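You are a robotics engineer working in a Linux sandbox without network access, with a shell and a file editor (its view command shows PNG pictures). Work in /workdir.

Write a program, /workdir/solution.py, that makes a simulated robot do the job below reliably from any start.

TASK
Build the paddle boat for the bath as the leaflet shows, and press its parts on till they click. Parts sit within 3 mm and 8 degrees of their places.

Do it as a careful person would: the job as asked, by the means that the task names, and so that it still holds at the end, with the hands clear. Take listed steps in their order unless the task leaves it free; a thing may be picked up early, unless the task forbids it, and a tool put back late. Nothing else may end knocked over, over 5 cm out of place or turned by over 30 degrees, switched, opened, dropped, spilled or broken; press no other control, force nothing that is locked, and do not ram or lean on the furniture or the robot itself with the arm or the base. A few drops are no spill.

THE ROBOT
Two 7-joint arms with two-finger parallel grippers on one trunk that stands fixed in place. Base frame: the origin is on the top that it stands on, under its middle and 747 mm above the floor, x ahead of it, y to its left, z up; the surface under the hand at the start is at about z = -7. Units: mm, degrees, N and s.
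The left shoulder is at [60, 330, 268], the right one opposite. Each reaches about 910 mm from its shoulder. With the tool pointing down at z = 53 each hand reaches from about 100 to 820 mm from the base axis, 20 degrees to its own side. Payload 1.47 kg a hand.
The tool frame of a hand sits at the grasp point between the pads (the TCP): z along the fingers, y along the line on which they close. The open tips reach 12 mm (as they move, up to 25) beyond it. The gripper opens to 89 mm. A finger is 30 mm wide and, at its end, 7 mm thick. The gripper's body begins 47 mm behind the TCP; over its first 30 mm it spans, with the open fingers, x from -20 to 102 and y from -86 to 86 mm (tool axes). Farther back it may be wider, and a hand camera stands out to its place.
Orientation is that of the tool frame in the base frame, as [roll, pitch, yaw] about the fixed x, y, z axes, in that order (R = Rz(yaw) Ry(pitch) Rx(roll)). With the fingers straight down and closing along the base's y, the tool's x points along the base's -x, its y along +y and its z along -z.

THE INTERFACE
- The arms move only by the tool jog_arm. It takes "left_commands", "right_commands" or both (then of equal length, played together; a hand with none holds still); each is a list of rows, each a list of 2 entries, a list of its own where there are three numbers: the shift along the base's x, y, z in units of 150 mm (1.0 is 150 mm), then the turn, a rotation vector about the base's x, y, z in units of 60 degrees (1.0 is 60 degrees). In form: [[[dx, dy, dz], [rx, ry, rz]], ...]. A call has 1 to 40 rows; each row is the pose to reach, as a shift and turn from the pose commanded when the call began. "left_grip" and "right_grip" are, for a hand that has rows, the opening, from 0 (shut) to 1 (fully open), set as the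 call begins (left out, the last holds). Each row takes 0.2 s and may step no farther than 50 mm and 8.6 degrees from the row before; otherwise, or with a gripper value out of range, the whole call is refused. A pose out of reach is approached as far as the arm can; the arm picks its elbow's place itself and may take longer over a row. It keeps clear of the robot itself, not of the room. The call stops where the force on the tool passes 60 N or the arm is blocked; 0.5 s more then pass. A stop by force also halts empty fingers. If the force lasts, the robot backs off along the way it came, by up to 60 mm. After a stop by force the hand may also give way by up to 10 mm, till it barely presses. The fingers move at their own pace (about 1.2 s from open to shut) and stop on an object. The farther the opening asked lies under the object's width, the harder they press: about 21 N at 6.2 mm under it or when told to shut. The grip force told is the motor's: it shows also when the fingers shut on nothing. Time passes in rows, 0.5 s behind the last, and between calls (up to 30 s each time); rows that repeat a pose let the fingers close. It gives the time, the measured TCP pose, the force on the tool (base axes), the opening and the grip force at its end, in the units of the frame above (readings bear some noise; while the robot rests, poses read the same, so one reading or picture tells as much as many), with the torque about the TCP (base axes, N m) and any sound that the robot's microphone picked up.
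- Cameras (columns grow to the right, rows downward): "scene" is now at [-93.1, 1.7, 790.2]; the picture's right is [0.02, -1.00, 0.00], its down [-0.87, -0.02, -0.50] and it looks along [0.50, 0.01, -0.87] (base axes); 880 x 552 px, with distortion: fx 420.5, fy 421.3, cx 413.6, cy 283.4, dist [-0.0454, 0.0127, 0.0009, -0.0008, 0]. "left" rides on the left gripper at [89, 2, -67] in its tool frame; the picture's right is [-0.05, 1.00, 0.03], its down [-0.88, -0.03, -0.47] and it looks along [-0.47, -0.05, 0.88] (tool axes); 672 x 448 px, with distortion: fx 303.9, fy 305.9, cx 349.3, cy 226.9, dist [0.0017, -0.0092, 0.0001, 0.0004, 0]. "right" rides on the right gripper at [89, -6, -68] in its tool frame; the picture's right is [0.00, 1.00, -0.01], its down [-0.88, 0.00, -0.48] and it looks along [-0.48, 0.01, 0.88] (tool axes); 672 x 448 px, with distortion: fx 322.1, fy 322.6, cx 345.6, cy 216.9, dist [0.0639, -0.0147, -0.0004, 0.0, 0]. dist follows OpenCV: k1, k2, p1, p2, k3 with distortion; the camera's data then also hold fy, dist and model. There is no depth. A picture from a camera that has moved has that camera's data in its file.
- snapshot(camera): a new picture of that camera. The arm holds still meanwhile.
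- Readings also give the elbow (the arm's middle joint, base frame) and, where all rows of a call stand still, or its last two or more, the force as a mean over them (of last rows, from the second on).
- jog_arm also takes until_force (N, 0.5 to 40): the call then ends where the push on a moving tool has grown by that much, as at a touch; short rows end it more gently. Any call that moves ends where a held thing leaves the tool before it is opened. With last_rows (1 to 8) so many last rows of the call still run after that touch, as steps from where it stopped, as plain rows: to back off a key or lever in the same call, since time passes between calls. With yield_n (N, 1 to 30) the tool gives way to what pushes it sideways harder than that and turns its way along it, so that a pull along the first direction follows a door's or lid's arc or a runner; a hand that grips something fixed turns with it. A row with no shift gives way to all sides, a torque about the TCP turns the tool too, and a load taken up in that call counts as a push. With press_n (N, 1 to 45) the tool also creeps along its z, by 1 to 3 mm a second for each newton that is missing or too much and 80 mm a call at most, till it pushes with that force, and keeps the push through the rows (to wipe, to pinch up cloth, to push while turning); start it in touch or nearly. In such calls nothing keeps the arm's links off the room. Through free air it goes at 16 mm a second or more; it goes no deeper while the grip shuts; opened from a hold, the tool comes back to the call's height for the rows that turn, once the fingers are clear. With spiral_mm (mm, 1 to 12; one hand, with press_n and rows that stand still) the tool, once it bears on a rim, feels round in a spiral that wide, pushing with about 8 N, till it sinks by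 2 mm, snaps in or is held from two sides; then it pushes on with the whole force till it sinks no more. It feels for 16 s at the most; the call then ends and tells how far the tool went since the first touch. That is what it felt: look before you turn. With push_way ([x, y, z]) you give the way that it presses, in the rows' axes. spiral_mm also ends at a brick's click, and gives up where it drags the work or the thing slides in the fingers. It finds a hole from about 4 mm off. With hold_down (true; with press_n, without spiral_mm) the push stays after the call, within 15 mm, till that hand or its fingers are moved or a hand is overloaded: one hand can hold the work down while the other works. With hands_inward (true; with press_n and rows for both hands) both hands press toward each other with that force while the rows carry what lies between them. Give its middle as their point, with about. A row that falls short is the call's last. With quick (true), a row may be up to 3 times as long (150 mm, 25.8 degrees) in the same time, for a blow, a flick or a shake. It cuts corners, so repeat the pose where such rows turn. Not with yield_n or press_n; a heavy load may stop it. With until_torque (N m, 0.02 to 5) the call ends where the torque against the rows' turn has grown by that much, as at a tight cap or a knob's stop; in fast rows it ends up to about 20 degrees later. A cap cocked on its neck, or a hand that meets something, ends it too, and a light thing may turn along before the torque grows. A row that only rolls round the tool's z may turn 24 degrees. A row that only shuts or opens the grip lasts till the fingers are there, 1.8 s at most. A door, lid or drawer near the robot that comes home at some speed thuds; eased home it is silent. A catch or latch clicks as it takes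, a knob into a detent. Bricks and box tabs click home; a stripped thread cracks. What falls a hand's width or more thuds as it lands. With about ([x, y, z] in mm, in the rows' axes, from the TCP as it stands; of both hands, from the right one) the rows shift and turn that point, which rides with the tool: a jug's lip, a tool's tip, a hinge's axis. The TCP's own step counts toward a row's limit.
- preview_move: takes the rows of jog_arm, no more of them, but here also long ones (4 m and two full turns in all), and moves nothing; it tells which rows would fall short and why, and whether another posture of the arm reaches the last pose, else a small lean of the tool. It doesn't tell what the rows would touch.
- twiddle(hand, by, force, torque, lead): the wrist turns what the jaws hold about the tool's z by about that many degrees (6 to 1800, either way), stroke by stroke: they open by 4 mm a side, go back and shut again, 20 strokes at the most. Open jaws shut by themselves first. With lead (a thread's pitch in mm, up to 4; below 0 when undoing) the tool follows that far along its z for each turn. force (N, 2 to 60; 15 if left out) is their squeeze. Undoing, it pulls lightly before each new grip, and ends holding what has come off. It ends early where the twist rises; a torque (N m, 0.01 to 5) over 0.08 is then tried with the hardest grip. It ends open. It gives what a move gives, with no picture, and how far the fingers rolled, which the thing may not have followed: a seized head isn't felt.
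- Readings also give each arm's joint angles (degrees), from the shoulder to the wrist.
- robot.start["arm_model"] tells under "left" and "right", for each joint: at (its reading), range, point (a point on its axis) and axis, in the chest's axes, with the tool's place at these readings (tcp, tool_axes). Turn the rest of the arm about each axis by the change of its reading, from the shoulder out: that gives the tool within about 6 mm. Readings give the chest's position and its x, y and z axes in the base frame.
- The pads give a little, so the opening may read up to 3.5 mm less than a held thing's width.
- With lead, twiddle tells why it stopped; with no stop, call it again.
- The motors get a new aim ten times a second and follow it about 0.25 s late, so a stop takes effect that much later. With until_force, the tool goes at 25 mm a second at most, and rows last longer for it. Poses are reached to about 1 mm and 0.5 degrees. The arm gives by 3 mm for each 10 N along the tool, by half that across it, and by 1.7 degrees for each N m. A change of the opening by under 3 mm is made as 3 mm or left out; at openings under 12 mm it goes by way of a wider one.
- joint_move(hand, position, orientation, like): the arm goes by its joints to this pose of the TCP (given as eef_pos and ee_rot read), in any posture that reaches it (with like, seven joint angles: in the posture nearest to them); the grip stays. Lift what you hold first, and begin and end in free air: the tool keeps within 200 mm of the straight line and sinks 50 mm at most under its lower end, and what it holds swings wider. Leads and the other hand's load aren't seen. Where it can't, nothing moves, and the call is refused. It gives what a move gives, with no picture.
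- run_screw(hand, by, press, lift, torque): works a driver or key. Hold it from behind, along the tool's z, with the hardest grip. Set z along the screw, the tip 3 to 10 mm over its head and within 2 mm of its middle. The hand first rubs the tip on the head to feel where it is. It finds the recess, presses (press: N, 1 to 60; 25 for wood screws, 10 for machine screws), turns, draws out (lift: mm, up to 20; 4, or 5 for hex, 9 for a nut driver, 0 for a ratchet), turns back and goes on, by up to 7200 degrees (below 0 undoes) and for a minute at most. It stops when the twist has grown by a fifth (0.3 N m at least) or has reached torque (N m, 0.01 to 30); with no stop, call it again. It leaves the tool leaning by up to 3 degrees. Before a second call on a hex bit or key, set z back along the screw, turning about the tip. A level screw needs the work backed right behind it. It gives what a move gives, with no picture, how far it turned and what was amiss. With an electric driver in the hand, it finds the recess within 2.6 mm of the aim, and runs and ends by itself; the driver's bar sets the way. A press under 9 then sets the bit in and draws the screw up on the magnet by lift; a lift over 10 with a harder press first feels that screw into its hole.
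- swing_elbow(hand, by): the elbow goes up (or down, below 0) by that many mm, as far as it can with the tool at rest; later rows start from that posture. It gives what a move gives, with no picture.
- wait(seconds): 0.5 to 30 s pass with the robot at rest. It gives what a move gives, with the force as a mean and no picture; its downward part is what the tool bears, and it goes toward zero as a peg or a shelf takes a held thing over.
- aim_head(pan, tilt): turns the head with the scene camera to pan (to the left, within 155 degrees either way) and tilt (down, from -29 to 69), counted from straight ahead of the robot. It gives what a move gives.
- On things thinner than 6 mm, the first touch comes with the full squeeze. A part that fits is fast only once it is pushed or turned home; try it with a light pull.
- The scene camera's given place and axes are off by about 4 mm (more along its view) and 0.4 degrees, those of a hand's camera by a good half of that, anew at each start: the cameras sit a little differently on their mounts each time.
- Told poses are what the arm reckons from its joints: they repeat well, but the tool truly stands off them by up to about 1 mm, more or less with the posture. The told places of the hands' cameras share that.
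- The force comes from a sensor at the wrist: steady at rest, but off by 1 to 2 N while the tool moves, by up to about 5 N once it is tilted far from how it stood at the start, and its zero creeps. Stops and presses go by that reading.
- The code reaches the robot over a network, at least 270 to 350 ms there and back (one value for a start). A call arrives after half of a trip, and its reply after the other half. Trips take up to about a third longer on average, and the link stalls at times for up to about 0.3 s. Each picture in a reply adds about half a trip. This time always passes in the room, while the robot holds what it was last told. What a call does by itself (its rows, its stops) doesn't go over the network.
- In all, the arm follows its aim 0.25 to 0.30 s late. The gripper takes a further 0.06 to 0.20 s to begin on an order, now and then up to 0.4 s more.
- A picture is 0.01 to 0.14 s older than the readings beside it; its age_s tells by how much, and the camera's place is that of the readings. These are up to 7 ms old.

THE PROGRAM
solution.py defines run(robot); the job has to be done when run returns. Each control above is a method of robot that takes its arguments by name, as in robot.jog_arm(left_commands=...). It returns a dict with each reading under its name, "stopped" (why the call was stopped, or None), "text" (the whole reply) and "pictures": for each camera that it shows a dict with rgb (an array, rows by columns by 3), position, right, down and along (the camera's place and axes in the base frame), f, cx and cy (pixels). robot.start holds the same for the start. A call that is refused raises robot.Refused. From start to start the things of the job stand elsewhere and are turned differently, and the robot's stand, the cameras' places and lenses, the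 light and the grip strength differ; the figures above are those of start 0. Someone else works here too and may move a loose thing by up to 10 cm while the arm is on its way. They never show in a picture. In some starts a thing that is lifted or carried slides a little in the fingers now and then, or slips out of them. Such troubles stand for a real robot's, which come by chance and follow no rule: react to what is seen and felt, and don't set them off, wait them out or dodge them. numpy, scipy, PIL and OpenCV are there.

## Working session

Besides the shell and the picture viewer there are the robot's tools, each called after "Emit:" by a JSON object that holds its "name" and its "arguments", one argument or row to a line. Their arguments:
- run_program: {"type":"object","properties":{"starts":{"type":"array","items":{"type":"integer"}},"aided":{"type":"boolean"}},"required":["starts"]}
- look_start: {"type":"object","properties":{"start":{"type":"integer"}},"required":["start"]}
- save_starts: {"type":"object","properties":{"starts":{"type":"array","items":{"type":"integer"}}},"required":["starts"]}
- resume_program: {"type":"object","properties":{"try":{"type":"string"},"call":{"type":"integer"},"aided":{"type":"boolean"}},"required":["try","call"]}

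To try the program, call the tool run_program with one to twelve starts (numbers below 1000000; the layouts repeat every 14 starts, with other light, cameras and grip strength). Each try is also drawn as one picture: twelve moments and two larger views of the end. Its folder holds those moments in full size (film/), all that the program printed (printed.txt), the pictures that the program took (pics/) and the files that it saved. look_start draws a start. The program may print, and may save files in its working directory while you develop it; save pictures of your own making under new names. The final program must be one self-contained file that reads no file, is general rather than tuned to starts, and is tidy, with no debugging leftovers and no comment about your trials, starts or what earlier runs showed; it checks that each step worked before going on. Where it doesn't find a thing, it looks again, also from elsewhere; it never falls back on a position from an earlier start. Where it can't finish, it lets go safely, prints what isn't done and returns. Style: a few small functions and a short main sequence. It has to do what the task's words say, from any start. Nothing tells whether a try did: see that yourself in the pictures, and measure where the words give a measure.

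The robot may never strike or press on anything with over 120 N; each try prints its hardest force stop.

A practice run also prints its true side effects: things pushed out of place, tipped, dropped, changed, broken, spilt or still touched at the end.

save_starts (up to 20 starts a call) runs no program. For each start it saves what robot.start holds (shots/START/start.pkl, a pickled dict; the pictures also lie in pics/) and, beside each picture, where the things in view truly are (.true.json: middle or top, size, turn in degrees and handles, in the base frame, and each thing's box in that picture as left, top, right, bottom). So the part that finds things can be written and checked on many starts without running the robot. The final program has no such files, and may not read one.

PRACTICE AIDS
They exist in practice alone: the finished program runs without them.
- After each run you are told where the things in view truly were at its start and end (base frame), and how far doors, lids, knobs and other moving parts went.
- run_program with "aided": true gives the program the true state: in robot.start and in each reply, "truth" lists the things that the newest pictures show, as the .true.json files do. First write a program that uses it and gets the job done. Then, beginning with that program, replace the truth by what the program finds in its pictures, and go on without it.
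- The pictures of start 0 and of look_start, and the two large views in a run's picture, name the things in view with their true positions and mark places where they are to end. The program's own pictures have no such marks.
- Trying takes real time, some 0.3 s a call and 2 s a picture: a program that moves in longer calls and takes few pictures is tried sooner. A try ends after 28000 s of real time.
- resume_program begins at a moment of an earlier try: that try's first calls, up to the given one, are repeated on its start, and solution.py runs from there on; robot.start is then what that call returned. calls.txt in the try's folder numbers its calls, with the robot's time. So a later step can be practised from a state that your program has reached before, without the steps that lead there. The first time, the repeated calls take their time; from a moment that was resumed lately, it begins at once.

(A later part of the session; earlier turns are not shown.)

```bash
cd /workdir && cat src/g_*.py src/h_*.py src/i_*.py
```

```text
# ---------------------------------------------------------------- the robot

class Hand:
    """One arm with its gripper and camera. The readings are shared with the other hand."""

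    def __init__(self, robot, name, readings):
        self.robot, self.name, self.readings = robot, name, readings
        chest = pose(readings["chest position"])
        chest[:3, :3] = np.transpose(readings["chest axes"])
        self.arm = Arm(readings["arm_model"][name], chest)
        self.told_mount = self.mount = inverse(self.tool) @ View(readings["pictures"][name]).camera
        self.tint, self.clicked = BOARD_TINT, False
        self.other = self.held = self.grasp = None

    def read(self, what):
        return np.array(self.readings[f"{self.name}_{what}"], float)

    @property
    def tool(self):
        return pose(self.read("eef_pos"), Rotation.from_euler("xyz", self.read("ee_rot"), True).as_rotvec(True))

    @property
    def posture(self):
        return self.read("joint angles")

    @property
    def width(self):
        return float(self.read("gripper_width"))

    @property
    def force(self):
        return self.read("wrist_force")

    def call(self, control, **arguments):
        try:
            reply = getattr(self.robot, control)(**arguments)
        except self.robot.Refused as refusal:
            raise Failed(str(refusal)) from refusal
        self.readings.update(reply)
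        for sound in str(reply.get("heard")).split(", "):
            self.clicked = {"snap": True, "pop": False}.get(sound, self.clicked)
        return reply["stopped"]

    def jog(self, shift=(0, 0, 0), turn=(0, 0, 0), step=25, opening=None, **options):
        """A straight move from the commanded pose, by so many mm a row."""
        count = int(np.clip(np.ceil(max(norm(shift) / step, norm(turn) / 6)), 1, 40))
        whole = np.array([np.divide(shift, 150), np.divide(turn, 60)])
        options[f"{self.name}_commands"] = [(whole * (k + 1) / count).tolist() for k in range(count)]
        if opening is not None:
            options[f"{self.name}_grip"] = float(np.clip(opening / FULL_OPENING, 0, 1))
        return self.call("jog_arm", **options)

    def glide(self, target, **options):
        return self.jog(*between(self.tool, target), **options)

    def swing(self, posture):
        """A move by the joints or, if that is refused, along the same way in straight pieces."""
        tools = self.arm.forward(np.linspace(self.posture, posture, 7)[1:])[0]
        angles = Rotation.from_matrix(tools[-1, :3, :3]).as_euler("xyz", True)
        try:
            stopped = self.call("joint_move", hand=self.name, position=tools[-1, :3, 3].tolist(),
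                                orientation=angles.tolist(), like=posture.tolist())
        except Failed:
            stopped = any(self.glide(tool) or max(apart(self.tool, tool)) > 15 for tool in tools)
        if stopped:
            raise Failed(f"the {self.name} arm is held up")

    def picture(self):
        view = View(self.robot.snapshot(camera=self.name)["pictures"][self.name])
        view.hand, view.tool = self, view.camera @ inverse(self.told_mount)
        own, other = (hand_boxes(hand.width, hand.width) + [[-1], [1]] for hand in (self, self.other))
        balls = np.r_[self.arm.balls(self.posture, 0)[0, :9], self.other.arm.balls(self.other.posture, 0)[0, :-7]]
        view.fingers = apply(view.tool, box_corners(own[:3]))
        view.robot = [*view.fingers, *apply(self.other.tool, box_corners(other)),
                      *(ball[:3] + ball[3] * unit(grid(*[[-1, 0, 1]] * 3)) for ball in balls)]
        return self.develop(view)

    def develop(self, view):
        """Applies what is known of the camera to one of its views, and leaves the robot out of it."""
        view.camera = view.tool @ self.mount
        view.cover(view.robot)
        classify(view, self.tint)
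        return view

    def calibrate(self, views):
        """Learns where the camera really sits from the open fingers, which stay sharp in a blend of views."""
        blend = copy.copy(views[0])
        blend.camera, blend.lab = self.told_mount, np.mean([view.lab for view in views], axis=0)
        blend.cover([grid([-18, 18], [-70, 70], [-42, -24])])
        fits = [fit([blend], OPEN_FINGERS, pose(shift), (4, 4, 4, 0, 0, 0, 0), spans=(12, 8, 5, 3, 2, 2),
                    silhouette=True) for shift in grid([-3, 3], [-4, 0, 4], [-3, 3])]
        at, share = max(fits, key=lambda pair: pair[1])
        if share > 0.5:
            self.mount = inverse(at) @ self.told_mount


# ---------------------------------------------------------------- what stands where

UNSEEN_HEIGHT = 240
POST = [(0, 0, z, 58 if z < 60 else 46) for z in range(0, 850, 20)] + [(45, 0, 85, 40), (45, 0, 110, 40)]


class Part:
    def __init__(self, name, step=None):
        self.name, self.step, self.kind = name, step, KINDS[name]
        self.shape, self.at = Shape(SOLIDS[name]), None
        self.mounted = self.tumbled = False

    @property
    def middle(self):
        return apply(self.at, self.shape.middle)

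    def imagined(self, at):
        twin = copy.copy(self)
        twin.at = at
        return twin


class Bench:
    """The hands and all that is known of the things on the table."""

    def __init__(self, robot):
        readings = dict(robot.start)
        self.robot, self.hands = robot, [Hand(robot, name, readings) for name in HANDS]
        self.hands[0].other, self.hands[1].other = self.hands[::-1]
        self.parts = [Part("hull")] + [Part(step.name, step) for step in STEPS]
        self.hull, self.scale = self.parts[0], 1.0
        self.board = self.leaflet = None
        self.random, self.restless = np.random.default_rng(0), 0

    def seat(self, part):
        return self.hull.at @ pose(np.multiply(part.step.place, self.scale))

    def joined(self):
        return [part for part in self.parts if part.mounted and not part.step.drop]

    def boat(self):
        """The hull with all that has clicked onto it, as one part."""
        boat = self.hull.imagined(self.hull.at)
        fitted = [moved(solid, part.step.place) for part in self.joined() for solid in SOLIDS[part.name]]
        boat.shape = Shape(SOLIDS["hull"] + fitted, self.scale)
        return boat

    def move_boat(self, at):
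        """Notes a new pose for the hull and what is on it; one that is scaled resizes the kit."""
        growth = norm(at[:3, 0])
        at = at @ np.diag([1 / growth] * 3 + [1])
        self.scale *= growth
        for part in self.parts:
            if abs(growth - 1) > 1e-6:
                part.shape = Shape(SOLIDS[part.name], self.scale)
            if part.mounted:
                part.at = at @ inverse(self.hull.at) @ part.at
        self.hull.at = at

    def placed(self, without=()):
        return [part for part in self.parts if part.at is not None and part not in without]

    def loose(self):
        return [part for part in self.placed([self.hull]) if not part.mounted]

    def things(self, without=()):
        """Shapes and poses of all that may hide something."""
        leaflet = [] if self.leaflet is None else [(LEAFLET, self.leaflet)]
        return [(part.shape, part.at) for part in self.placed(without)] + leaflet

    def inside_board(self, points):
        """How far some points lie within the board's edges."""
        return (BOARD_SIZE[:2] / 2 - np.abs(apply(inverse(self.board), points)[..., :2])).min(-1)

    def ground(self, points, margin=0):
        return self.board[2, 3] - BOARD_SIZE[2] * (self.inside_board(points) < -margin)

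    def over_boat(self, places):
        """Whether some places are above the hull's deck."""
        x, y, z = apply(inverse(self.hull.at), places).T / self.scale
        return (np.abs(x) < 130) & (np.abs(y) < 45) & (z > 38)

    def levels(self, place):
        """The heights on which a part near a place may rest."""
        ground = np.unique([self.ground(place, margin) for margin in (-30, 30)])
        return place[2] - np.array([25, 17, 9]) if self.over_boat(place) else ground

    def grounded(self, shape, at):
        """A pose raised or lowered onto the board or the table, if the shape nearly rests on one."""
        corners = apply(at, shape.corners)
        rise = min(((self.ground(corners, margin) - corners[:, 2]).max() for margin in (-20, -6, 0, 8)), key=abs)
        return pose(UP * rise * (rise > -4)) @ at

    def likelihood(self, places):
        """How likely a loose part is to lie at some places: near the board and not in or behind something."""
        along, behind, height = apply(inverse(self.leaflet), places).T
        free = ((behind < 10) | (np.abs(along) > 215)) & ((height < 30) | self.over_boat(places))
        for base in [np.zeros(3)] + [hand.arm.shoulder for hand in self.hands]:
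            free &= np.maximum(places[:, 0] - base[0], np.abs(places[:, 1] - base[1])) > (75 if base.any() else 60)
        for part in self.placed():
            free &= ~part.shape.holds(apply(inverse(part.at), places), 4)
        return free * np.exp(np.minimum(self.inside_board(places), 0) / 250)

    def taken(self, part, at):
        """Whether a part in some pose would be inside another one."""
        skin = apply(at, part.shape.skin)
        beside = [part, self.hull] if self.over_boat(skin.mean(0)) else [part]
        return any(shape.holds(apply(inverse(there), skin)).mean() > 0.2 for shape, there in self.things(beside))

    def obstacles(self, without=()):
        """Points with radii that cover the parts, the leaflet, the table past the board and the head's post."""
        points = [np.insert(apply(part.at, part.shape.skin[::16]), 3, 0, 1) for part in self.placed(without)]
        if self.leaflet is not None:
            sheet = grid(np.linspace(-210, 210, 29), np.linspace(0, 300, 21), [-9])
            stand = grid(np.linspace(-200, 200, 15), range(30, 190, 25), [-8])
            clutter = apply(self.leaflet, grid(range(510, 720, 50), range(-440, 70, 50), [20]))
            clutter = clutter[cdist(clutter, [part.middle for part in self.placed()]).min(1) > 85]
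            points += [np.c_[apply(self.leaflet @ pose(turn=(60, 0, 0)), sheet), 12 + sheet[:, 1] / 13],
                       np.insert(apply(self.leaflet, stand), 3, 22, 1), np.insert(clutter, 3, 40, 1)]
        return np.concatenate([POST, *points])


class Space:
    """What one arm has to keep clear of: for its hand, maps of heights that are widened by some margins."""

    CORNER, SIZE, MARGINS = np.array([-300, -1000]), (1400, 2000), (0, 1, 2, 3, 5, 12)

    def __init__(self, bench, hand, other_posture, without=()):
        self.arm, self.floor = hand.arm, UNSEEN_HEIGHT + 40 if bench.leaflet is None else 50
        self.balls, self.other_arm = bench.obstacles(without), hand.other.arm.balls(other_posture, hand.other.width)[0]
        self.column = self.arm.balls(hand.posture, 0)[0, :4]
        self.feet = np.array([(*(each.arm.shoulder - 200 * UP), 81) for each in bench.hands])
        heights = self.height_map(bench, np.r_[self.balls, self.column, self.other_arm[:4]], without)
        self.maps = [cv2.dilate(heights, cv2.getStructuringElement(cv2.MORPH_ELLIPSE, (2 * margin + 1,) * 2))
                     for margin in self.MARGINS]

    def cells(self, x, y):
        return tuple(np.int32(np.clip(v - low + 0.5, 0, size - 1)) for v, low, size in
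                     zip((x, y), np.float32(self.CORNER), self.SIZE))

    def height_map(self, bench, balls, without):
        heights = np.zeros(self.SIZE, np.float32)
        if bench.board is not None:
            corners = apply(bench.board, (BOARD_SIZE / 2 + 3) * [(1, 1, 0), (1, -1, 0), (-1, -1, 0), (-1, 1, 0)])
            heights += bench.board[2, 3] - BOARD_SIZE[2]
            cv2.fillConvexPoly(heights, np.c_[self.cells(*corners.T[:2])[::-1]], bench.board[2, 3])
        for x, y, z, radius in sorted(balls[balls[:, 3] > 0], key=lambda ball: ball[2] + ball[3]):
            cv2.circle(heights, self.cells(x, y)[::-1], int(radius), z + radius, -1)
        for part in bench.placed(without):
            x, y, z = np.float32(apply(part.at, part.shape.dust)).T
            np.maximum.at(heights, self.cells(x, y), z)
        return heights

    def hand_gaps(self, tools, points, levels=slice(None)):
        """For each tool pose, how high some points of the hand stay above each of some maps."""
        gaps, points = [], np.float32(np.insert(points, 3, 1, 1).T)
        for some in np.array_split(np.float32(tools), len(tools) // 200 + 1):
            rows, columns = self.cells(some[:, 0] @ points, some[:, 1] @ points)
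            cells, z = rows * self.SIZE[1] + columns, some[:, 2] @ points
            gaps.append([(z - heights.take(cells)).min(1) for heights in self.maps[levels]])
        return np.hstack(gaps).T

    def link_gaps(self, postures, width):
        """For each posture, how far the links stay from things and the table, and the arm from the robot."""
        def gap(a, b):
            return (cdist(a[:, :3], b[:, :3]) - a[:, 3:] - b[:, 3]).min()

        return np.array([(gap(own[:-7], self.balls), (own[:-7, 2] - own[:-7, 3]).min(),
                          gap(own, self.other_arm), gap(own[-7:-4], self.column), gap(own[-2:], self.feet))
                         for own in self.arm.balls(postures, width)[:, 6:]]).reshape(-1, 5)

    def leeway(self, postures, width, load=(), tight=False):
        """By how much a hand with its load and the links exceed the distances that they keep on their way."""
        tools, points = self.arm.forward(postures)[0], np.array([*box_points(hand_boxes(width, width)), *load])
        return np.c_[self.hand_gaps(tools, points, slice(1, 4 if tight else None, 2)) - 15,
                     self.link_gaps(postures, width) - 12,
                     (tools[:, 2, :3] @ points.T).min(1) + tools[:, 2, 3] - self.floor]


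# ---------------------------------------------------------------- getting about

PARKED = np.array([-40.0, -30, 0, 130, 0, 60, 0])
JOINT_SWEEP = np.array([1, 1, 0.6, 0.8, 0.45, 0.45, 0.2])
LONGEST_SWING = [60] * 6 + [170]
DOWN = pose(turn=(0, 180, 0))


def least(options):
    """Of some tuples that begin with a cost, the one that costs least."""
    return min(options, key=lambda option: option[0])


def cheapest(costs, extra, batch):
    """The index with about the least sum of its cost and of an extra cost that is dear to compute, and that sum."""
    best, lowest, order = 0, np.inf, np.argsort(costs)
    for k, start in enumerate(range(0, len(order), batch)):
        some = order[start:start + batch]
        some = some[costs[some] < lowest * 0.98 ** k]
        if not len(some):
            break
        totals = costs[some] + extra(some)
        if totals.min() < lowest:
            best, lowest = some[totals.argmin()], totals.min()
    return best, lowest


def route(bench, hand, goal, tight=False):
    """Postures that lead to a goal, each in a straight line of the joints from the last and clear of all.

    Near either end, the way may be as narrow as it is at that end. A tight way takes more detours and less room.
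    """
    arm, space = hand.arm, Space(bench, hand, hand.other.posture)
    load = apply(inverse(hand.grasp), hand.held.shape.skin) if hand.held else ()
    swivel = (goal - hand.posture) * np.eye(7)[0]
    ends = np.array([hand.posture, goal, (hand.posture + goal) / 2, hand.posture + swivel, goal - swivel])
    raised = [arm.solve(pose(UP * z) @ arm.forward(ends)[0], ends)[0] for z in (40, 110, 210, 320)]
    folded = np.where([1, 0, 0, 0, 0, 0, 1], ends, PARKED)
    scattered = ends[:2] + bench.random.uniform(-12, 12, (12 * tight, 2, 7)) / JOINT_SWEEP
    stops = np.r_[ends, np.clip(np.concatenate([*raised, folded, *scattered]), arm.low, arm.high)]
    at_ends, places = space.leeway(ends[:2], hand.width, load, tight), arm.forward(ends[:2])[0][:, :3, 3]

    def shortfall(a, b):
        way = np.linspace(stops[a], stops[b], int(np.abs((stops[a] - stops[b]) * JOINT_SWEEP).max()) + 3)
        near_end = cdist(arm.forward(way)[0][:, :3, 3], places) < (240 if tight else 80)
        allowed = (near_end[..., None] * (at_ends - 3)).min(1, initial=0)
        return (allowed - space.leeway(way, hand.width, load, tight)).max()

    lengths, checked = cdist(stops * JOINT_SWEEP, stops * JOINT_SWEEP) + 25, set()
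    while (before := dijkstra(lengths, indices=0, return_predecessors=True)[1])[1] >= 0:
        path = [1]
        while path[0]:
            path.insert(0, before[path[0]])
        legs = set(itertools.pairwise(path)) - checked
        if not legs:
            return stops[path]
        checked |= legs
        for leg in legs:
            short = shortfall(*leg)
            lengths[leg] = (lengths[leg] + 1000 * (short > 0)) * (short < 9)
    if tight:
        raise Failed(f"no free way for the {hand.name} arm")
    return route(bench, hand, goal, True)


def travel(bench, hand, goal):
    if np.abs(goal - hand.posture).max() < 0.5:
        return
    for start, stop in itertools.pairwise(route(bench, hand, goal)):
        for posture in np.linspace(start, stop, int(np.max(np.abs(stop - start) / LONGEST_SWING)) + 2)[1:]:
            hand.swing(posture)


def park(bench, hand):
    if np.abs(hand.posture - PARKED).max() > 10:
        travel(bench, hand, PARKED)


def viewpoint(bench, hand, point, distance, unlike):
    """The best posture from which a hand's camera sees a point, and its cost."""
    yaw, tilt, farther = grid(range(0, 360, 20), [-10, 8, 28, 48, 66], [1, 1.3, 1.8]).T
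    tools = np.array([pose(point) @ yawed(a) @ DOWN @ pose(turn=(0, t, 0)) @
                      pose(-apply(hand.mount, UP * distance * k)) for a, t, k in zip(yaw, tilt, farther)])
    postures, miss = hand.arm.solve(tools)
    cameras = tools @ hand.mount
    costs = ((tilt - 28) / 14) ** 2 + 50 * (farther - 1) + hand.arm.strain(postures)
    costs += 0.15 * norm((postures - hand.posture) * JOINT_SWEEP, axis=1)
    for eye in unlike:
        costs += 40 * np.exp(-(norm(unit(point - eye) - cameras[:, :3, 2], axis=1) / (0.3 + len(unlike) / 10)) ** 2)
    clear = (Space(bench, hand, PARKED).leeway(postures, hand.width) > 10).all(1)
    screens = [(shape, at) for shape, at in bench.things() if norm(apply(at, shape.middle) - point) > 20]
    best, cost = cheapest(np.where((miss < 1) & clear, costs, np.inf),
                          lambda some: [30 * hidden(eye, point[None], screens)[0] for eye in cameras[some, :3, 3]], 8)
    return cost, hand, postures[best]


def look_at(bench, point, distance, hands=None, unlike=()):
    """A picture of a point, by the hand that gets there best, and from another side than some eyes."""
    cost, hand, posture = least(viewpoint(bench, hand, point, distance, unlike) for hand in hands or bench.hands)
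    if cost == np.inf:
        raise Failed("no place to look from")
    park(bench, hand.other)
    travel(bench, hand, posture)
    return hand.picture()


def look_round(bench, point, distance, count):
    views = []
    for _ in range(count):
        views.append(look_at(bench, point, distance, unlike=[view.eye for view in views]))
    return views
```

```bash
cd /workdir && cat src/j_*.py src/k_*.py
```

```text
# ---------------------------------------------------------------- the first look round

def fit_boat(bench, views, doubt=(4, 4, 0, 0, 0, 3, 0), focus=None):
    """Corrects the boat's pose, and the kit's size if that is in doubt; tells whether the boat is there."""
    shape, others = bench.boat().shape, bench.things([bench.hull, *bench.joined()])
    at, share = max((fit(views, shape, bench.hull.at, doubt, others, spans=(*wider, 12, 8, 5, 3, 2, 2), focus=focus)
                     for wider in ((), (26, 18))), key=lambda pair: pair[1])
    if share > 0.4:
        bench.move_boat(at)
    return share > 0.4


def find_boat(bench, views, size_doubt):
    """Searches some views for the boat and gives its pose."""
    boat, found = bench.boat(), []
    places, clarity = blobs(views, bench.hull.shape, 30)
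    for place in places[list(spread_out(places, -clarity, 3, 50))]:
        near = best_views(views, place, boat.shape.radius, [], 4)
        found += [refine(near, boat.shape, at, [], (8, 8, 4, 0, 0, 5, size_doubt), spans=(14, 10, 7, 5, 3, 2))
                  for at in near and guesses(near, boat, UPRIGHT, place, [3])]
    match = best_match(found)
    if match.share < 0.25:
        raise Failed("the hull is not to be seen")
    return match.at


def find_board(bench, views):
    """The board is the patch of its colour that comes nearest to its size."""
    level, boxes = bench.hull.at[2, 3], []
    shown = plan_view(views, [view.colours[BOARD] for view in views], level)
    for cutoff in (0.3, 0.45, 0.6, 0.75):
        labels = ndimage.label(ndimage.binary_opening(shown > cutoff, np.ones((4, 4))))[0]
        large = np.flatnonzero(np.bincount(labels.ravel())[1:] > 4000) + 1
        boxes += [cv2.minAreaRect(np.float32(grid(MAP_X, MAP_Y)[labels.ravel() == k])) for k in large]
    misfit = [np.abs(np.sort(size)[::-1] - BOARD_SIZE[:2]).max() for _, size, _ in boxes]
    if min(misfit, default=np.inf) > 60:
        raise Failed("the board is not to be seen")
    middle, size, angle = boxes[np.argmin(misfit)]
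    stretch = np.diag([*(np.sort(size)[::-1] + 2) / BOARD_SIZE[:2], 1, 1])
    bench.board = pose((*middle, level)) @ yawed(angle + 90 * (size[0] < size[1])) @ stretch


def find_leaflet(bench, views):
    """The leaflet leans back from one of the board's long edges; its print tells which."""
    def printed(at):
        points = apply(at, LEAFLET.skin[::8])
        seen = [(view, view.project(points)[0]) for view in views]
        return np.concatenate([view.read(view.edges.max(0), px[view.shows(px)]) for view, px in seen] + [[0]]).mean()

    at = max((levelled(bench.board) @ yawed(side) @ pose((0, 188, -1.5)) for side in (0, 180)), key=printed)
    fits = [fit(views, LEAFLET, at @ pose(shift), (15, 8, 1, 0, 0, 2, 3),
                spans=(16, 12, 8, 5, 3, 2), frame=at, silhouette=True)
            for shift in grid([-16, 0, 16], [-10, 0, 10], [0])]
    fitted, share = max(fits, key=lambda pair: pair[1])
    bench.leaflet = fitted if share > 0.3 else at


def overview(bench):
    """Pictures from high above the whole table; leaves both hands parked."""
    views = []
    for hand in bench.hands:
        hand.jog(UP * max(330 - hand.tool[2, 3], 0), opening=FULL_OPENING)
    park(bench, bench.hands[1])
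    for hand in bench.hands:
        for swivel, wrist in ((62, 60), (30, 60), (22, 30), (-2, 60), (-40, 60)):
            travel(bench, hand, np.r_[swivel, PARKED[1:5], wrist, 0])
            views.append(hand.picture())
    return views


def learn_cameras(bench, views):
    """Finds each camera's true place and its colour cast."""
    for hand in bench.hands:
        hand.calibrate([view for view in views if view.hand is hand])
    bench.move_boat(find_boat(bench, [view.hand.develop(view) for view in views], 4))
    for hand in bench.hands:
        hand.tint = board_tint([view for view in views if view.hand is hand], bench.hull.at[:3, 3])
    for view in views:
        view.hand.develop(view)


def sweep(bench, distance):
    """Closer pictures of the board and of the table round it, by both hands."""
    points, views = apply(bench.board, grid([-300, -100, 100, 300], [-130, 130], [0])), []
    for hand, point in itertools.product(bench.hands, sorted(points, key=lambda p: p[1])):
        if norm(point - hand.arm.shoulder) < 880:
            with suppress(Failed):
                views.append(look_at(bench, point, distance, [hand]))
    return views


def measure_hull(bench, views):
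    """Close views of the hull give the kit's size and the board's height."""
    if not fit_boat(bench, views, (4, 4, 4, 0, 0, 3, 3)):
        raise Failed("the hull is not where it was")
    bench.board[2, 3] += bench.hull.at[2, 3] - bench.ground(bench.hull.at[:3, 3], 20)


def match_near(bench, views, part, place, count=3):
    """The way in which a part is likeliest to be lying near a place, on the ground or on the boat."""
    def plausible(at):
        return not bench.taken(part, at) and best_views(near, apply(at, part.shape.middle), part.shape.radius, others)

    others = bench.things([part])
    near = best_views(views, place, part.shape.radius, others, count)
    found = [refine(near, part.shape, at, others, (5, 5, 3, 9, 9, 9, 0), favour, spans=(8, 6, 4, 3, 2, 2))
             for rests, favour in ((part.kind.rests, 0.98), (part.kind.rare, 0.97 if part.tumbled else 0.9))
             for at in near and guesses(near, part, rests, place, bench.levels(place))]
    return best_match((match for match in found if plausible(match.at)), "proof")


def find_parts(bench, views, enough, heights=(14,)):
    """Looks at some heights for the parts whose places aren't known, the large ones first."""
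    for part in sorted(bench.parts, key=lambda part: -np.prod(np.ptp(part.shape.corners, axis=0))):
        if part.at is None:
            places, clarity = map(np.concatenate, zip(*(blobs(views, part.shape, bench.board[2, 3] + z) for z in heights)))
            chance, best = clarity * bench.likelihood(places), NO_MATCH
            for i in spread_out(places, -chance, 30, 15):
                if chance[i] and best.share < SURE:
                    match = match_near(bench, views, part, places[i])
                    if 0.35 < match.share < SURE:
                        match = best_match([match, match_near(bench, views, part, apply(match.at, part.shape.middle))])
                    best = best_match([best, match])
            part.at = best.at if best.share > enough else None


def sighting(bench, view, part):
    """The direction, in the tool's axes, in which a view shows a part's middle, if it does so clearly."""
    frame = pose(part.middle - view.eye) @ view.camera
    at, share = fit([view], part.shape, part.at, (5, 5, 0, 0, 0, 0, 0), bench.things([part]), frame=frame)
    return unit(apply(at, part.shape.middle) - view.eye) @ view.tool[:3, :3] if share > 0.55 else None


def tune_camera(bench, hand, views):
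    """Shifts and turns a camera on its mount till its lines of sight to each part meet in one point."""
    seen = [(k, view.tool, ray) for k, part in enumerate(bench.placed()) for view in views
            if view.hand is hand and view.shows(view.project(part.middle)[0])
            and (ray := sighting(bench, view, part)) is not None]
    if len(seen) < 20:
        return
    which, tools, rays = map(np.array, zip(*seen))
    same = which[:, None] == which

    def misses(x):
        change = pose(x[:3], x[3:])
        eyes, ways = (tools @ change @ hand.mount)[:, :3, 3:], (tools @ change)[:, :3, :3] @ rays[..., None]
        across = (np.eye(3) - ways * ways.transpose(0, 2, 1)) * -250 * ways[:, 2:] / eyes[:, 2:]
        meet = np.linalg.pinv(np.tensordot(same, across, 1), 1e-6) @ np.tensordot(same, across @ eyes, 1)
        return np.r_[(across @ (meet - eyes)).ravel(), 0.7 * x]

    x = least_squares(misses, np.zeros(6), loss="soft_l1", f_scale=0.5).x
    hand.mount = pose(x[:3], x[3:]) @ hand.mount
    for view in views:
        view.camera = view.tool @ view.hand.mount


def turn_to_beak(bench, views, duck, at):
    """A pose of the duck, turned about its axis so that the beak lies on the orange in some views."""
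    def shown(there):
        points, total = apply(there, BEAK[0][1:-1, ::2].reshape(-1, 3) * bench.scale), 0
        for view in views:
            orange = view.read(view.colours[ORANGE], view.project(points)[0]) / 255
            total += (orange - 0.08) @ ~hidden(view.eye, points, [(duck.shape, there)])
        return total

    return max((at @ yawed(angle) for angle in range(0, 360, 4)), key=shown)


def settle(bench, views, part, count=3):
    """Corrects a loose part's pose by the views that show it best, or forgets it if it isn't there."""
    others = bench.things([part])
    views = best_views(views, part.middle, part.shape.radius, others, count)
    match = best_match([refine(views, part.shape, part.at, others),
                        match_near(bench, views, part, part.middle, count)], "proof")
    if 0.15 < match.share < 0.6:
        askew = [refine(views, part.shape, match.at @ pose(UP * 3, (*tilt, 0)), others, spans=(10, 7, 5, 3, 2))
                 for tilt in 16 * circle(range(0, 360, 60))]
        match = best_match([match, *(each for each in askew if each.share > match.share + 0.2)])
    if part.name == "duck":
        match = refine(views, part.shape, turn_to_beak(bench, views, part, match.at), others, spans=(3, 2, 2, 2))
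    if lean(match.at) < 10:
        upright = refine(views, part.shape, levelled(match.at), others, (2, 2, 2, 0, 0, 8, 0), spans=(4, 3, 2, 2))
        on_edge = abs(bench.inside_board(part.middle)) < part.shape.radius
        match = upright if upright.share > (0.9 if on_edge else 0.8) * match.share else match
    part.at = bench.grounded(part.shape, match.at) if match.share > 0.42 else None
    part.tumbled |= part.at is None


def survey(bench):
    """Finds the board, the leaflet, the hull and the parts, and calibrates the cameras on them."""
    views = overview(bench)
    learn_cameras(bench, views)
    find_board(bench, views)
    find_leaflet(bench, views)
    views += sweep(bench, 300) + look_round(bench, bench.hull.middle, 215, 3)
    measure_hull(bench, views[-3:])
    find_parts(bench, views, 0.5)
    for hand in bench.hands:
        tune_camera(bench, hand, views)
    measure_hull(bench, views[-3:])
    for part in bench.loose():
        settle(bench, views, part)
    find_parts(bench, views, 0.47)


# ---------------------------------------------------------------- choosing a grasp

HOVER = 75
ON_SIDE = pose(turn=(0, 90, 0))
Stop = namedtuple("Stop", "cost tool above opening")
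Plan = namedtuple("Plan", "cost hand width pick goal place")
NO_PLAN = Plan(np.inf, *[None] * 5)


def pad_poses(hold, scale):
    """Tool poses that put the pads on a hold that closes along y, each with a cost for a poor contact."""
    points, reach = np.insert(hold.points * scale, 1, 0, 1), fingertip(hold.width * scale)
    for tilt, depth, aside in grid(range(-170, 181, 10), [4, 5, 6.5, 8, 10, 12.5, 16], [-11, -8, -4, 0, 4, 8, 11]):
        turned = pose(turn=(0, 180 + tilt, 0))
        x, _, z = (points @ turned[:3, :3]).T
        covered = z < z.min() + depth - 1.5
        middle = x[covered].mean() + aside
        covered &= np.abs(x - middle) < 13
        if covered.any():
            cost = hold.cost + 40 / (norm(np.ptp(points[covered], axis=0)) + 4) + 50 / depth + 0.4 * abs(aside)
            yield turned @ pose((middle, 0, z.min() + depth - reach)), cost


def fits_in_hand(shape, grip, width):
    """Whether nothing of a gripped shape sticks into the fingers, the palm or the camera."""
    x, y, z = ((shape.edge[::len(shape.edge) // 400 + 1] - grip[:3, 3]) @ grip[:3, :3]).T
    in_finger = (np.abs(x) < 18.5) & (np.abs(np.abs(y) - width / 2 - 5) < 4) & (z < fingertip(width) + 2.5)
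    return not np.any(in_finger | ((x > -48) & (z < -44)))


def grasps(bench, part, hold, goal):
    """Tool poses in a part's frame that grip it from above or aslant, with their costs."""
    level = np.cross(part.at[2, :3] + goal[2, :3], UP)
    first = np.degrees(np.arctan2(level[1], level[0])) if norm(level) > 0.14 else 0
    pads, costs = map(np.array, zip(*pad_poses(hold, bench.scale)))
    frame = pose(hold.frame[:3, 3] * (bench.scale - 1)) @ hold.frame
    grips = np.concatenate([yawed(way - 90) @ frame @ pads @ yawed(flip) for flip in (0, 180)
                            for way in (first + np.arange(0, 180, 15) if hold.way is None else [hold.way])])
    tools = part.at @ grips
    costs = np.resize(costs, len(grips)) + (lean(-tools) / 25) ** 2 + (lean(-tools) / 50) ** 8
    costs += 2 * bench.restless * np.sin((tools[:, :3, :3] * bench.random.normal(size=(3, 3))).sum((1, 2))) ** 2
    keep = (lean(-tools) < 76) & (np.abs(tools[:, 2, 1]) < hold.slope)
    keep[keep] = [fits_in_hand(part.shape, grip, hold.width * bench.scale) for grip in grips[keep]]
    return grips[keep], costs[keep]


def visits(space, tools, width, spare=(7, 16)):
    """What it costs to come straight down to each of some tool poses, the postures above, and the openings."""
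    openings, costs = np.minimum(np.add(width, spare), FULL_OPENING), np.full((len(tools), 2), np.inf)
    hands = [box_points(hand_boxes(width, opening)) for opening in openings]
    free = np.flatnonzero(space.hand_gaps(tools, hands[0], slice(1))[:, 0] > -0.5)
    for k, points in enumerate(hands):
        gaps = np.maximum(space.hand_gaps(tools[free], points), 0)
        costs[free, k] = np.exp(-gaps / 1.3) @ [20, 20, 10, 5, 3, 3] + 5 * (k == 0)
    above, arm_costs = np.zeros((len(tools), 7)), np.full(len(tools), np.inf)
    for swivel in (0, -45, 45):
        if len(free):
            below, miss = space.arm.solve(tools[free], swivel=swivel)
            above[free], miss_above = space.arm.solve(pose(UP * HOVER) @ space.arm.drawn_back(tools[free]), below)
            room, reached = np.zeros(len(free)), np.maximum(miss, miss_above) < 1
            room[reached] = np.hstack([space.link_gaps(some[reached], width) for some in (below, above[free])]).min(1)
            arm_costs[free] = np.where(room > 5, space.arm.strain(below) + 60 * np.exp(-room / 8), np.inf)
            free = free[reached & (room <= 5)]
    return Stop(costs.min(1) + arm_costs, tools, above, openings[costs.argmin(1)])


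def plan_with(bench, hand, part, hold, goals, goal_costs, upright):
    """The best way to take a part by some hold to one of some poses, with the tool about so many degrees upright."""
    grips, costs = grasps(bench, part, hold, goals[0])
    if not len(grips):
        return NO_PLAN
    space, width = Space(bench, hand, PARKED, [part]), hold.width * bench.scale
    picks = visits(space, part.at @ grips, width)
    slant = np.degrees(np.arccos(np.clip(-grips[:, :3, 2] @ goals[:, 2, :3].T, -1, 1)))
    pairs = (costs + picks.cost)[:, None] + goal_costs + (slant / upright) ** 2
    corners = np.insert(box_corners(hand_boxes(width, width)).reshape(-1, 3), 3, 1, 1)
    lowest = np.array([(goal[2] @ grips @ corners.T).min(1) for goal in goals]).T
    pairs[(slant > min(5.2 * upright, 76)) | (lowest < bench.board[2, 3])] = np.inf
    best, cost = cheapest(pairs.ravel(), lambda some: visits(
        space, goals[some % len(goals)] @ grips[some // len(goals)], width).cost, 1000)
    if cost == np.inf:
        return NO_PLAN
    i, k = divmod(best, len(goals))
    place = visits(space, goals[k] @ grips[[i]], width)
    return Plan(cost, hand, width, Stop(*(v[i] for v in picks)), goals[k], Stop(*(v[0] for v in place)))


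def best_plan(bench, part, goals, goal_costs=0, upright=25, hands=None):
    best = NO_PLAN
    for hold, hand in itertools.product(part.kind.holds, hands or bench.hands):
        if hold.cost < best.cost and norm((part.middle - hand.arm.shoulder)[:2]) < 950:
            best = least([best, plan_with(bench, hand, part, hold, np.array(goals), goal_costs, upright)])
    return best


def awkward(hand, points):
    """A cost for points that are too near to an arm, or too far from this one, to reach straight down."""
    reach, gap = (norm((points - each.arm.shoulder)[..., :2], axis=-1) for each in (hand, hand.other))
    return (np.maximum([(330 - reach) / 20, (reach - 570) / 30, (240 - gap) / 6], 0) ** 2).sum(0)


def fitters(bench, part, site):
    """The hands that may fit a part: for a clip, only the one at the stern, as the other holds the bow."""
    return [bench.hands[int(site[1, 0] > 0)]] if part.name == "clip" else bench.hands


def plan_fitting(bench, part, upright):
    seat, middle = bench.seat(part) @ pose(UP * part.step.drop), part.shape.middle
    goals = [seat @ yawed(yaw) @ pose(middle, (0, spin, 0)) @ pose(-middle)
             for yaw in range(0, 360, part.kind.turn or 15)
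             for spin in (range(-40, 41, 10) if part.name == "wheel" else [0])]
    return best_plan(bench, part, goals, 0, upright, fitters(bench, part, bench.hull.at))


def free_poses(bench, part, site, ways):
    """Poses in which a part, turned in some ways, rests on free spots beside the hull's site, and their costs."""
    work_room = apply(site, grid(range(-150, 151, 20), range(-70, 71, 20), [0]))
    things = cKDTree(np.r_[bench.obstacles([part])[:, :2], work_room[:, :2]])

    def badness(points):
        reach = [awkward(hand, points) + awkward(hand, apply(site, part.step.place))
                 for hand in fitters(bench, part, site)]
        return np.min(reach, 0) + 150 * np.exp((min(part.shape.radius, 30) - things.query(points[..., :2])[0]) / 15)

    spots = apply(bench.board, grid(range(-300, 301, 15), range(-135, 136, 15), [0]))
    costs = badness(spots) + norm(spots - part.middle, axis=1) / 100
    chosen = {i for hand in bench.hands for i in spread_out(spots, costs + awkward(hand, spots), 4, 70)}
    poses, costs = zip(*((resting(part.shape, yawed(yaw) @ turned, spots[i]), costs[i])
                         for i in chosen for turned in ways for yaw in range(0, 360, 30)))
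    return np.array(poses), costs + badness(np.array([apply(at, UP * 80) for at in poses])) / 2


def plan_staging(bench, part, site, urge=100):
    """A way to stand a part on a free spot or to lay it handier for that; each further move costs some urge."""
    sides = [ON_SIDE @ yawed(roll) for roll in range(0, 360, 90)]
    stages = [[pose()]] + [sides] * bool(lean(part.at) > 135) + [[part.at]] * bool(lean(part.at) > 50)
    plan, nearer = NO_PLAN, []
    for further, ways in enumerate(stages):
        if plan.cost > further * urge:
            poses, costs = free_poses(bench, part, site, ways)
            if further:
                ways_back = (best_plan(bench, part.imagined(at), poses, costs) for at in nearer)
                handy = next((back.goal for back in ways_back if back.cost < np.inf), None)
                costs += [further * (urge + 50) - 60 * np.array_equal(at, handy) for at in poses]
            plan, nearer = least([plan, best_plan(bench, part, poses, costs)]), poses[np.argsort(costs)[:12:3]]
    return plan


def plan_handover(bench, giver, flag):
    """A plan that holds the lying flag by its ends, upright over a free spot, and one that sets it down by its pennant."""
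    standing, costs = (np.r_[each, each] for each in free_poses(bench, flag, bench.hull.at, [pose()]))
    length = 24 * bench.scale
    by_ends = pose(UP * length / 2, (np.copysign(90, flag.at[2, 1]), 0, 0)) @ pose((10, 0, 3 - fingertip(length)))
    by_ends = np.repeat([by_ends, by_ends @ yawed(180)], len(standing) // 2, 0)
    by_pennant = pose((-27.5, 0, 5 + fingertip(0))) @ DOWN
    shown = pose(UP * 140) @ standing @ by_ends
    offered = pose(UP * HOVER) @ giver.arm.drawn_back(shown) @ inverse(by_ends)
    own, other = (Space(bench, hand, PARKED, [flag]) for hand in (giver, giver.other))
    stops = [visits(own, flag.at @ by_ends, length), visits(own, shown, length),
             *(visits(other, at @ by_pennant, 0, (20, 20)) for at in (offered, standing))]
    costs += sum(stop.cost for stop in stops)
    i = costs.argmin()
    pick, show, take, place = (Stop(*(v[i] for v in stop)) for stop in stops)
    return costs[i], Plan(costs[i], giver, length, pick, offered[i], show), Plan(0, giver.other, 0, take, standing[i], place)


def hull_sites(bench):
    """Level poses on the board where one hand reaches the bow and the other the stern, with their costs."""
    sites = np.array([pose(spot) @ yawed(side + yaw) for side in (-90, 90) for yaw in range(-45, 46, 15)
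                      for spot in apply(bench.board, grid(range(-300, 301, 20), range(-130, 131, 20), [0]))])

    def at_sites(points):
        return np.einsum("nij,kj->nki", sites[:, :3, :3], points * bench.scale) + sites[:, None, :3, 3]

    sites = sites[bench.inside_board(at_sites(grid([-68, 112], [-30, 30], [0]))).min(1) > 10]
    ends = at_sites(grid([-113, 103], [0], [0]))
    left, right = (awkward(hand, ends) for hand in bench.hands)
    costs = (left + right[:, ::-1]).min(1) + 0.2 * (left + right).sum(1) + 8 * sites[:, 0, 0] ** 2
    costs += 20 * np.exp((apply(inverse(bench.leaflet), ends)[..., 1].max(1) + 70) / 25)
    costs += 20 * np.exp((200 - norm(ends, axis=2).min(1)) / 25)
    costs += np.array([apart(site, bench.hull.at) for site in sites]) @ [1 / 200, 1 / 90]
    return sites, costs


def crowding(bench, part, sites):
    """How far a part reaches into the room that the hands need round the hull at some sites."""
    local = (inverse(sites) @ np.r_[part.middle, 1])[..., :2]
    return part.shape.radius + 40 - norm(np.maximum(np.abs(local) - np.multiply([118, 40], bench.scale), 0), axis=-1)


def choose_site(bench):
    """The best site for the hull, counting the parts that would have to make way."""
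    sites, costs = hull_sites(bench)
    parts = bench.loose()
    blocking = np.array([crowding(bench, part, sites) > 0 for part in parts])
    clearing = functools.cache(lambda k: best_plan(bench, parts[k], [parts[k].at]).cost / 20)
    best, cost = cheapest(costs + 5 * blocking.sum(0),
                          lambda some: [sum(map(clearing, np.flatnonzero(blocking[:, i]))) for i in some], 5)
    if cost == np.inf:
        raise Failed("no room to build the boat")
    return sites[best]
```

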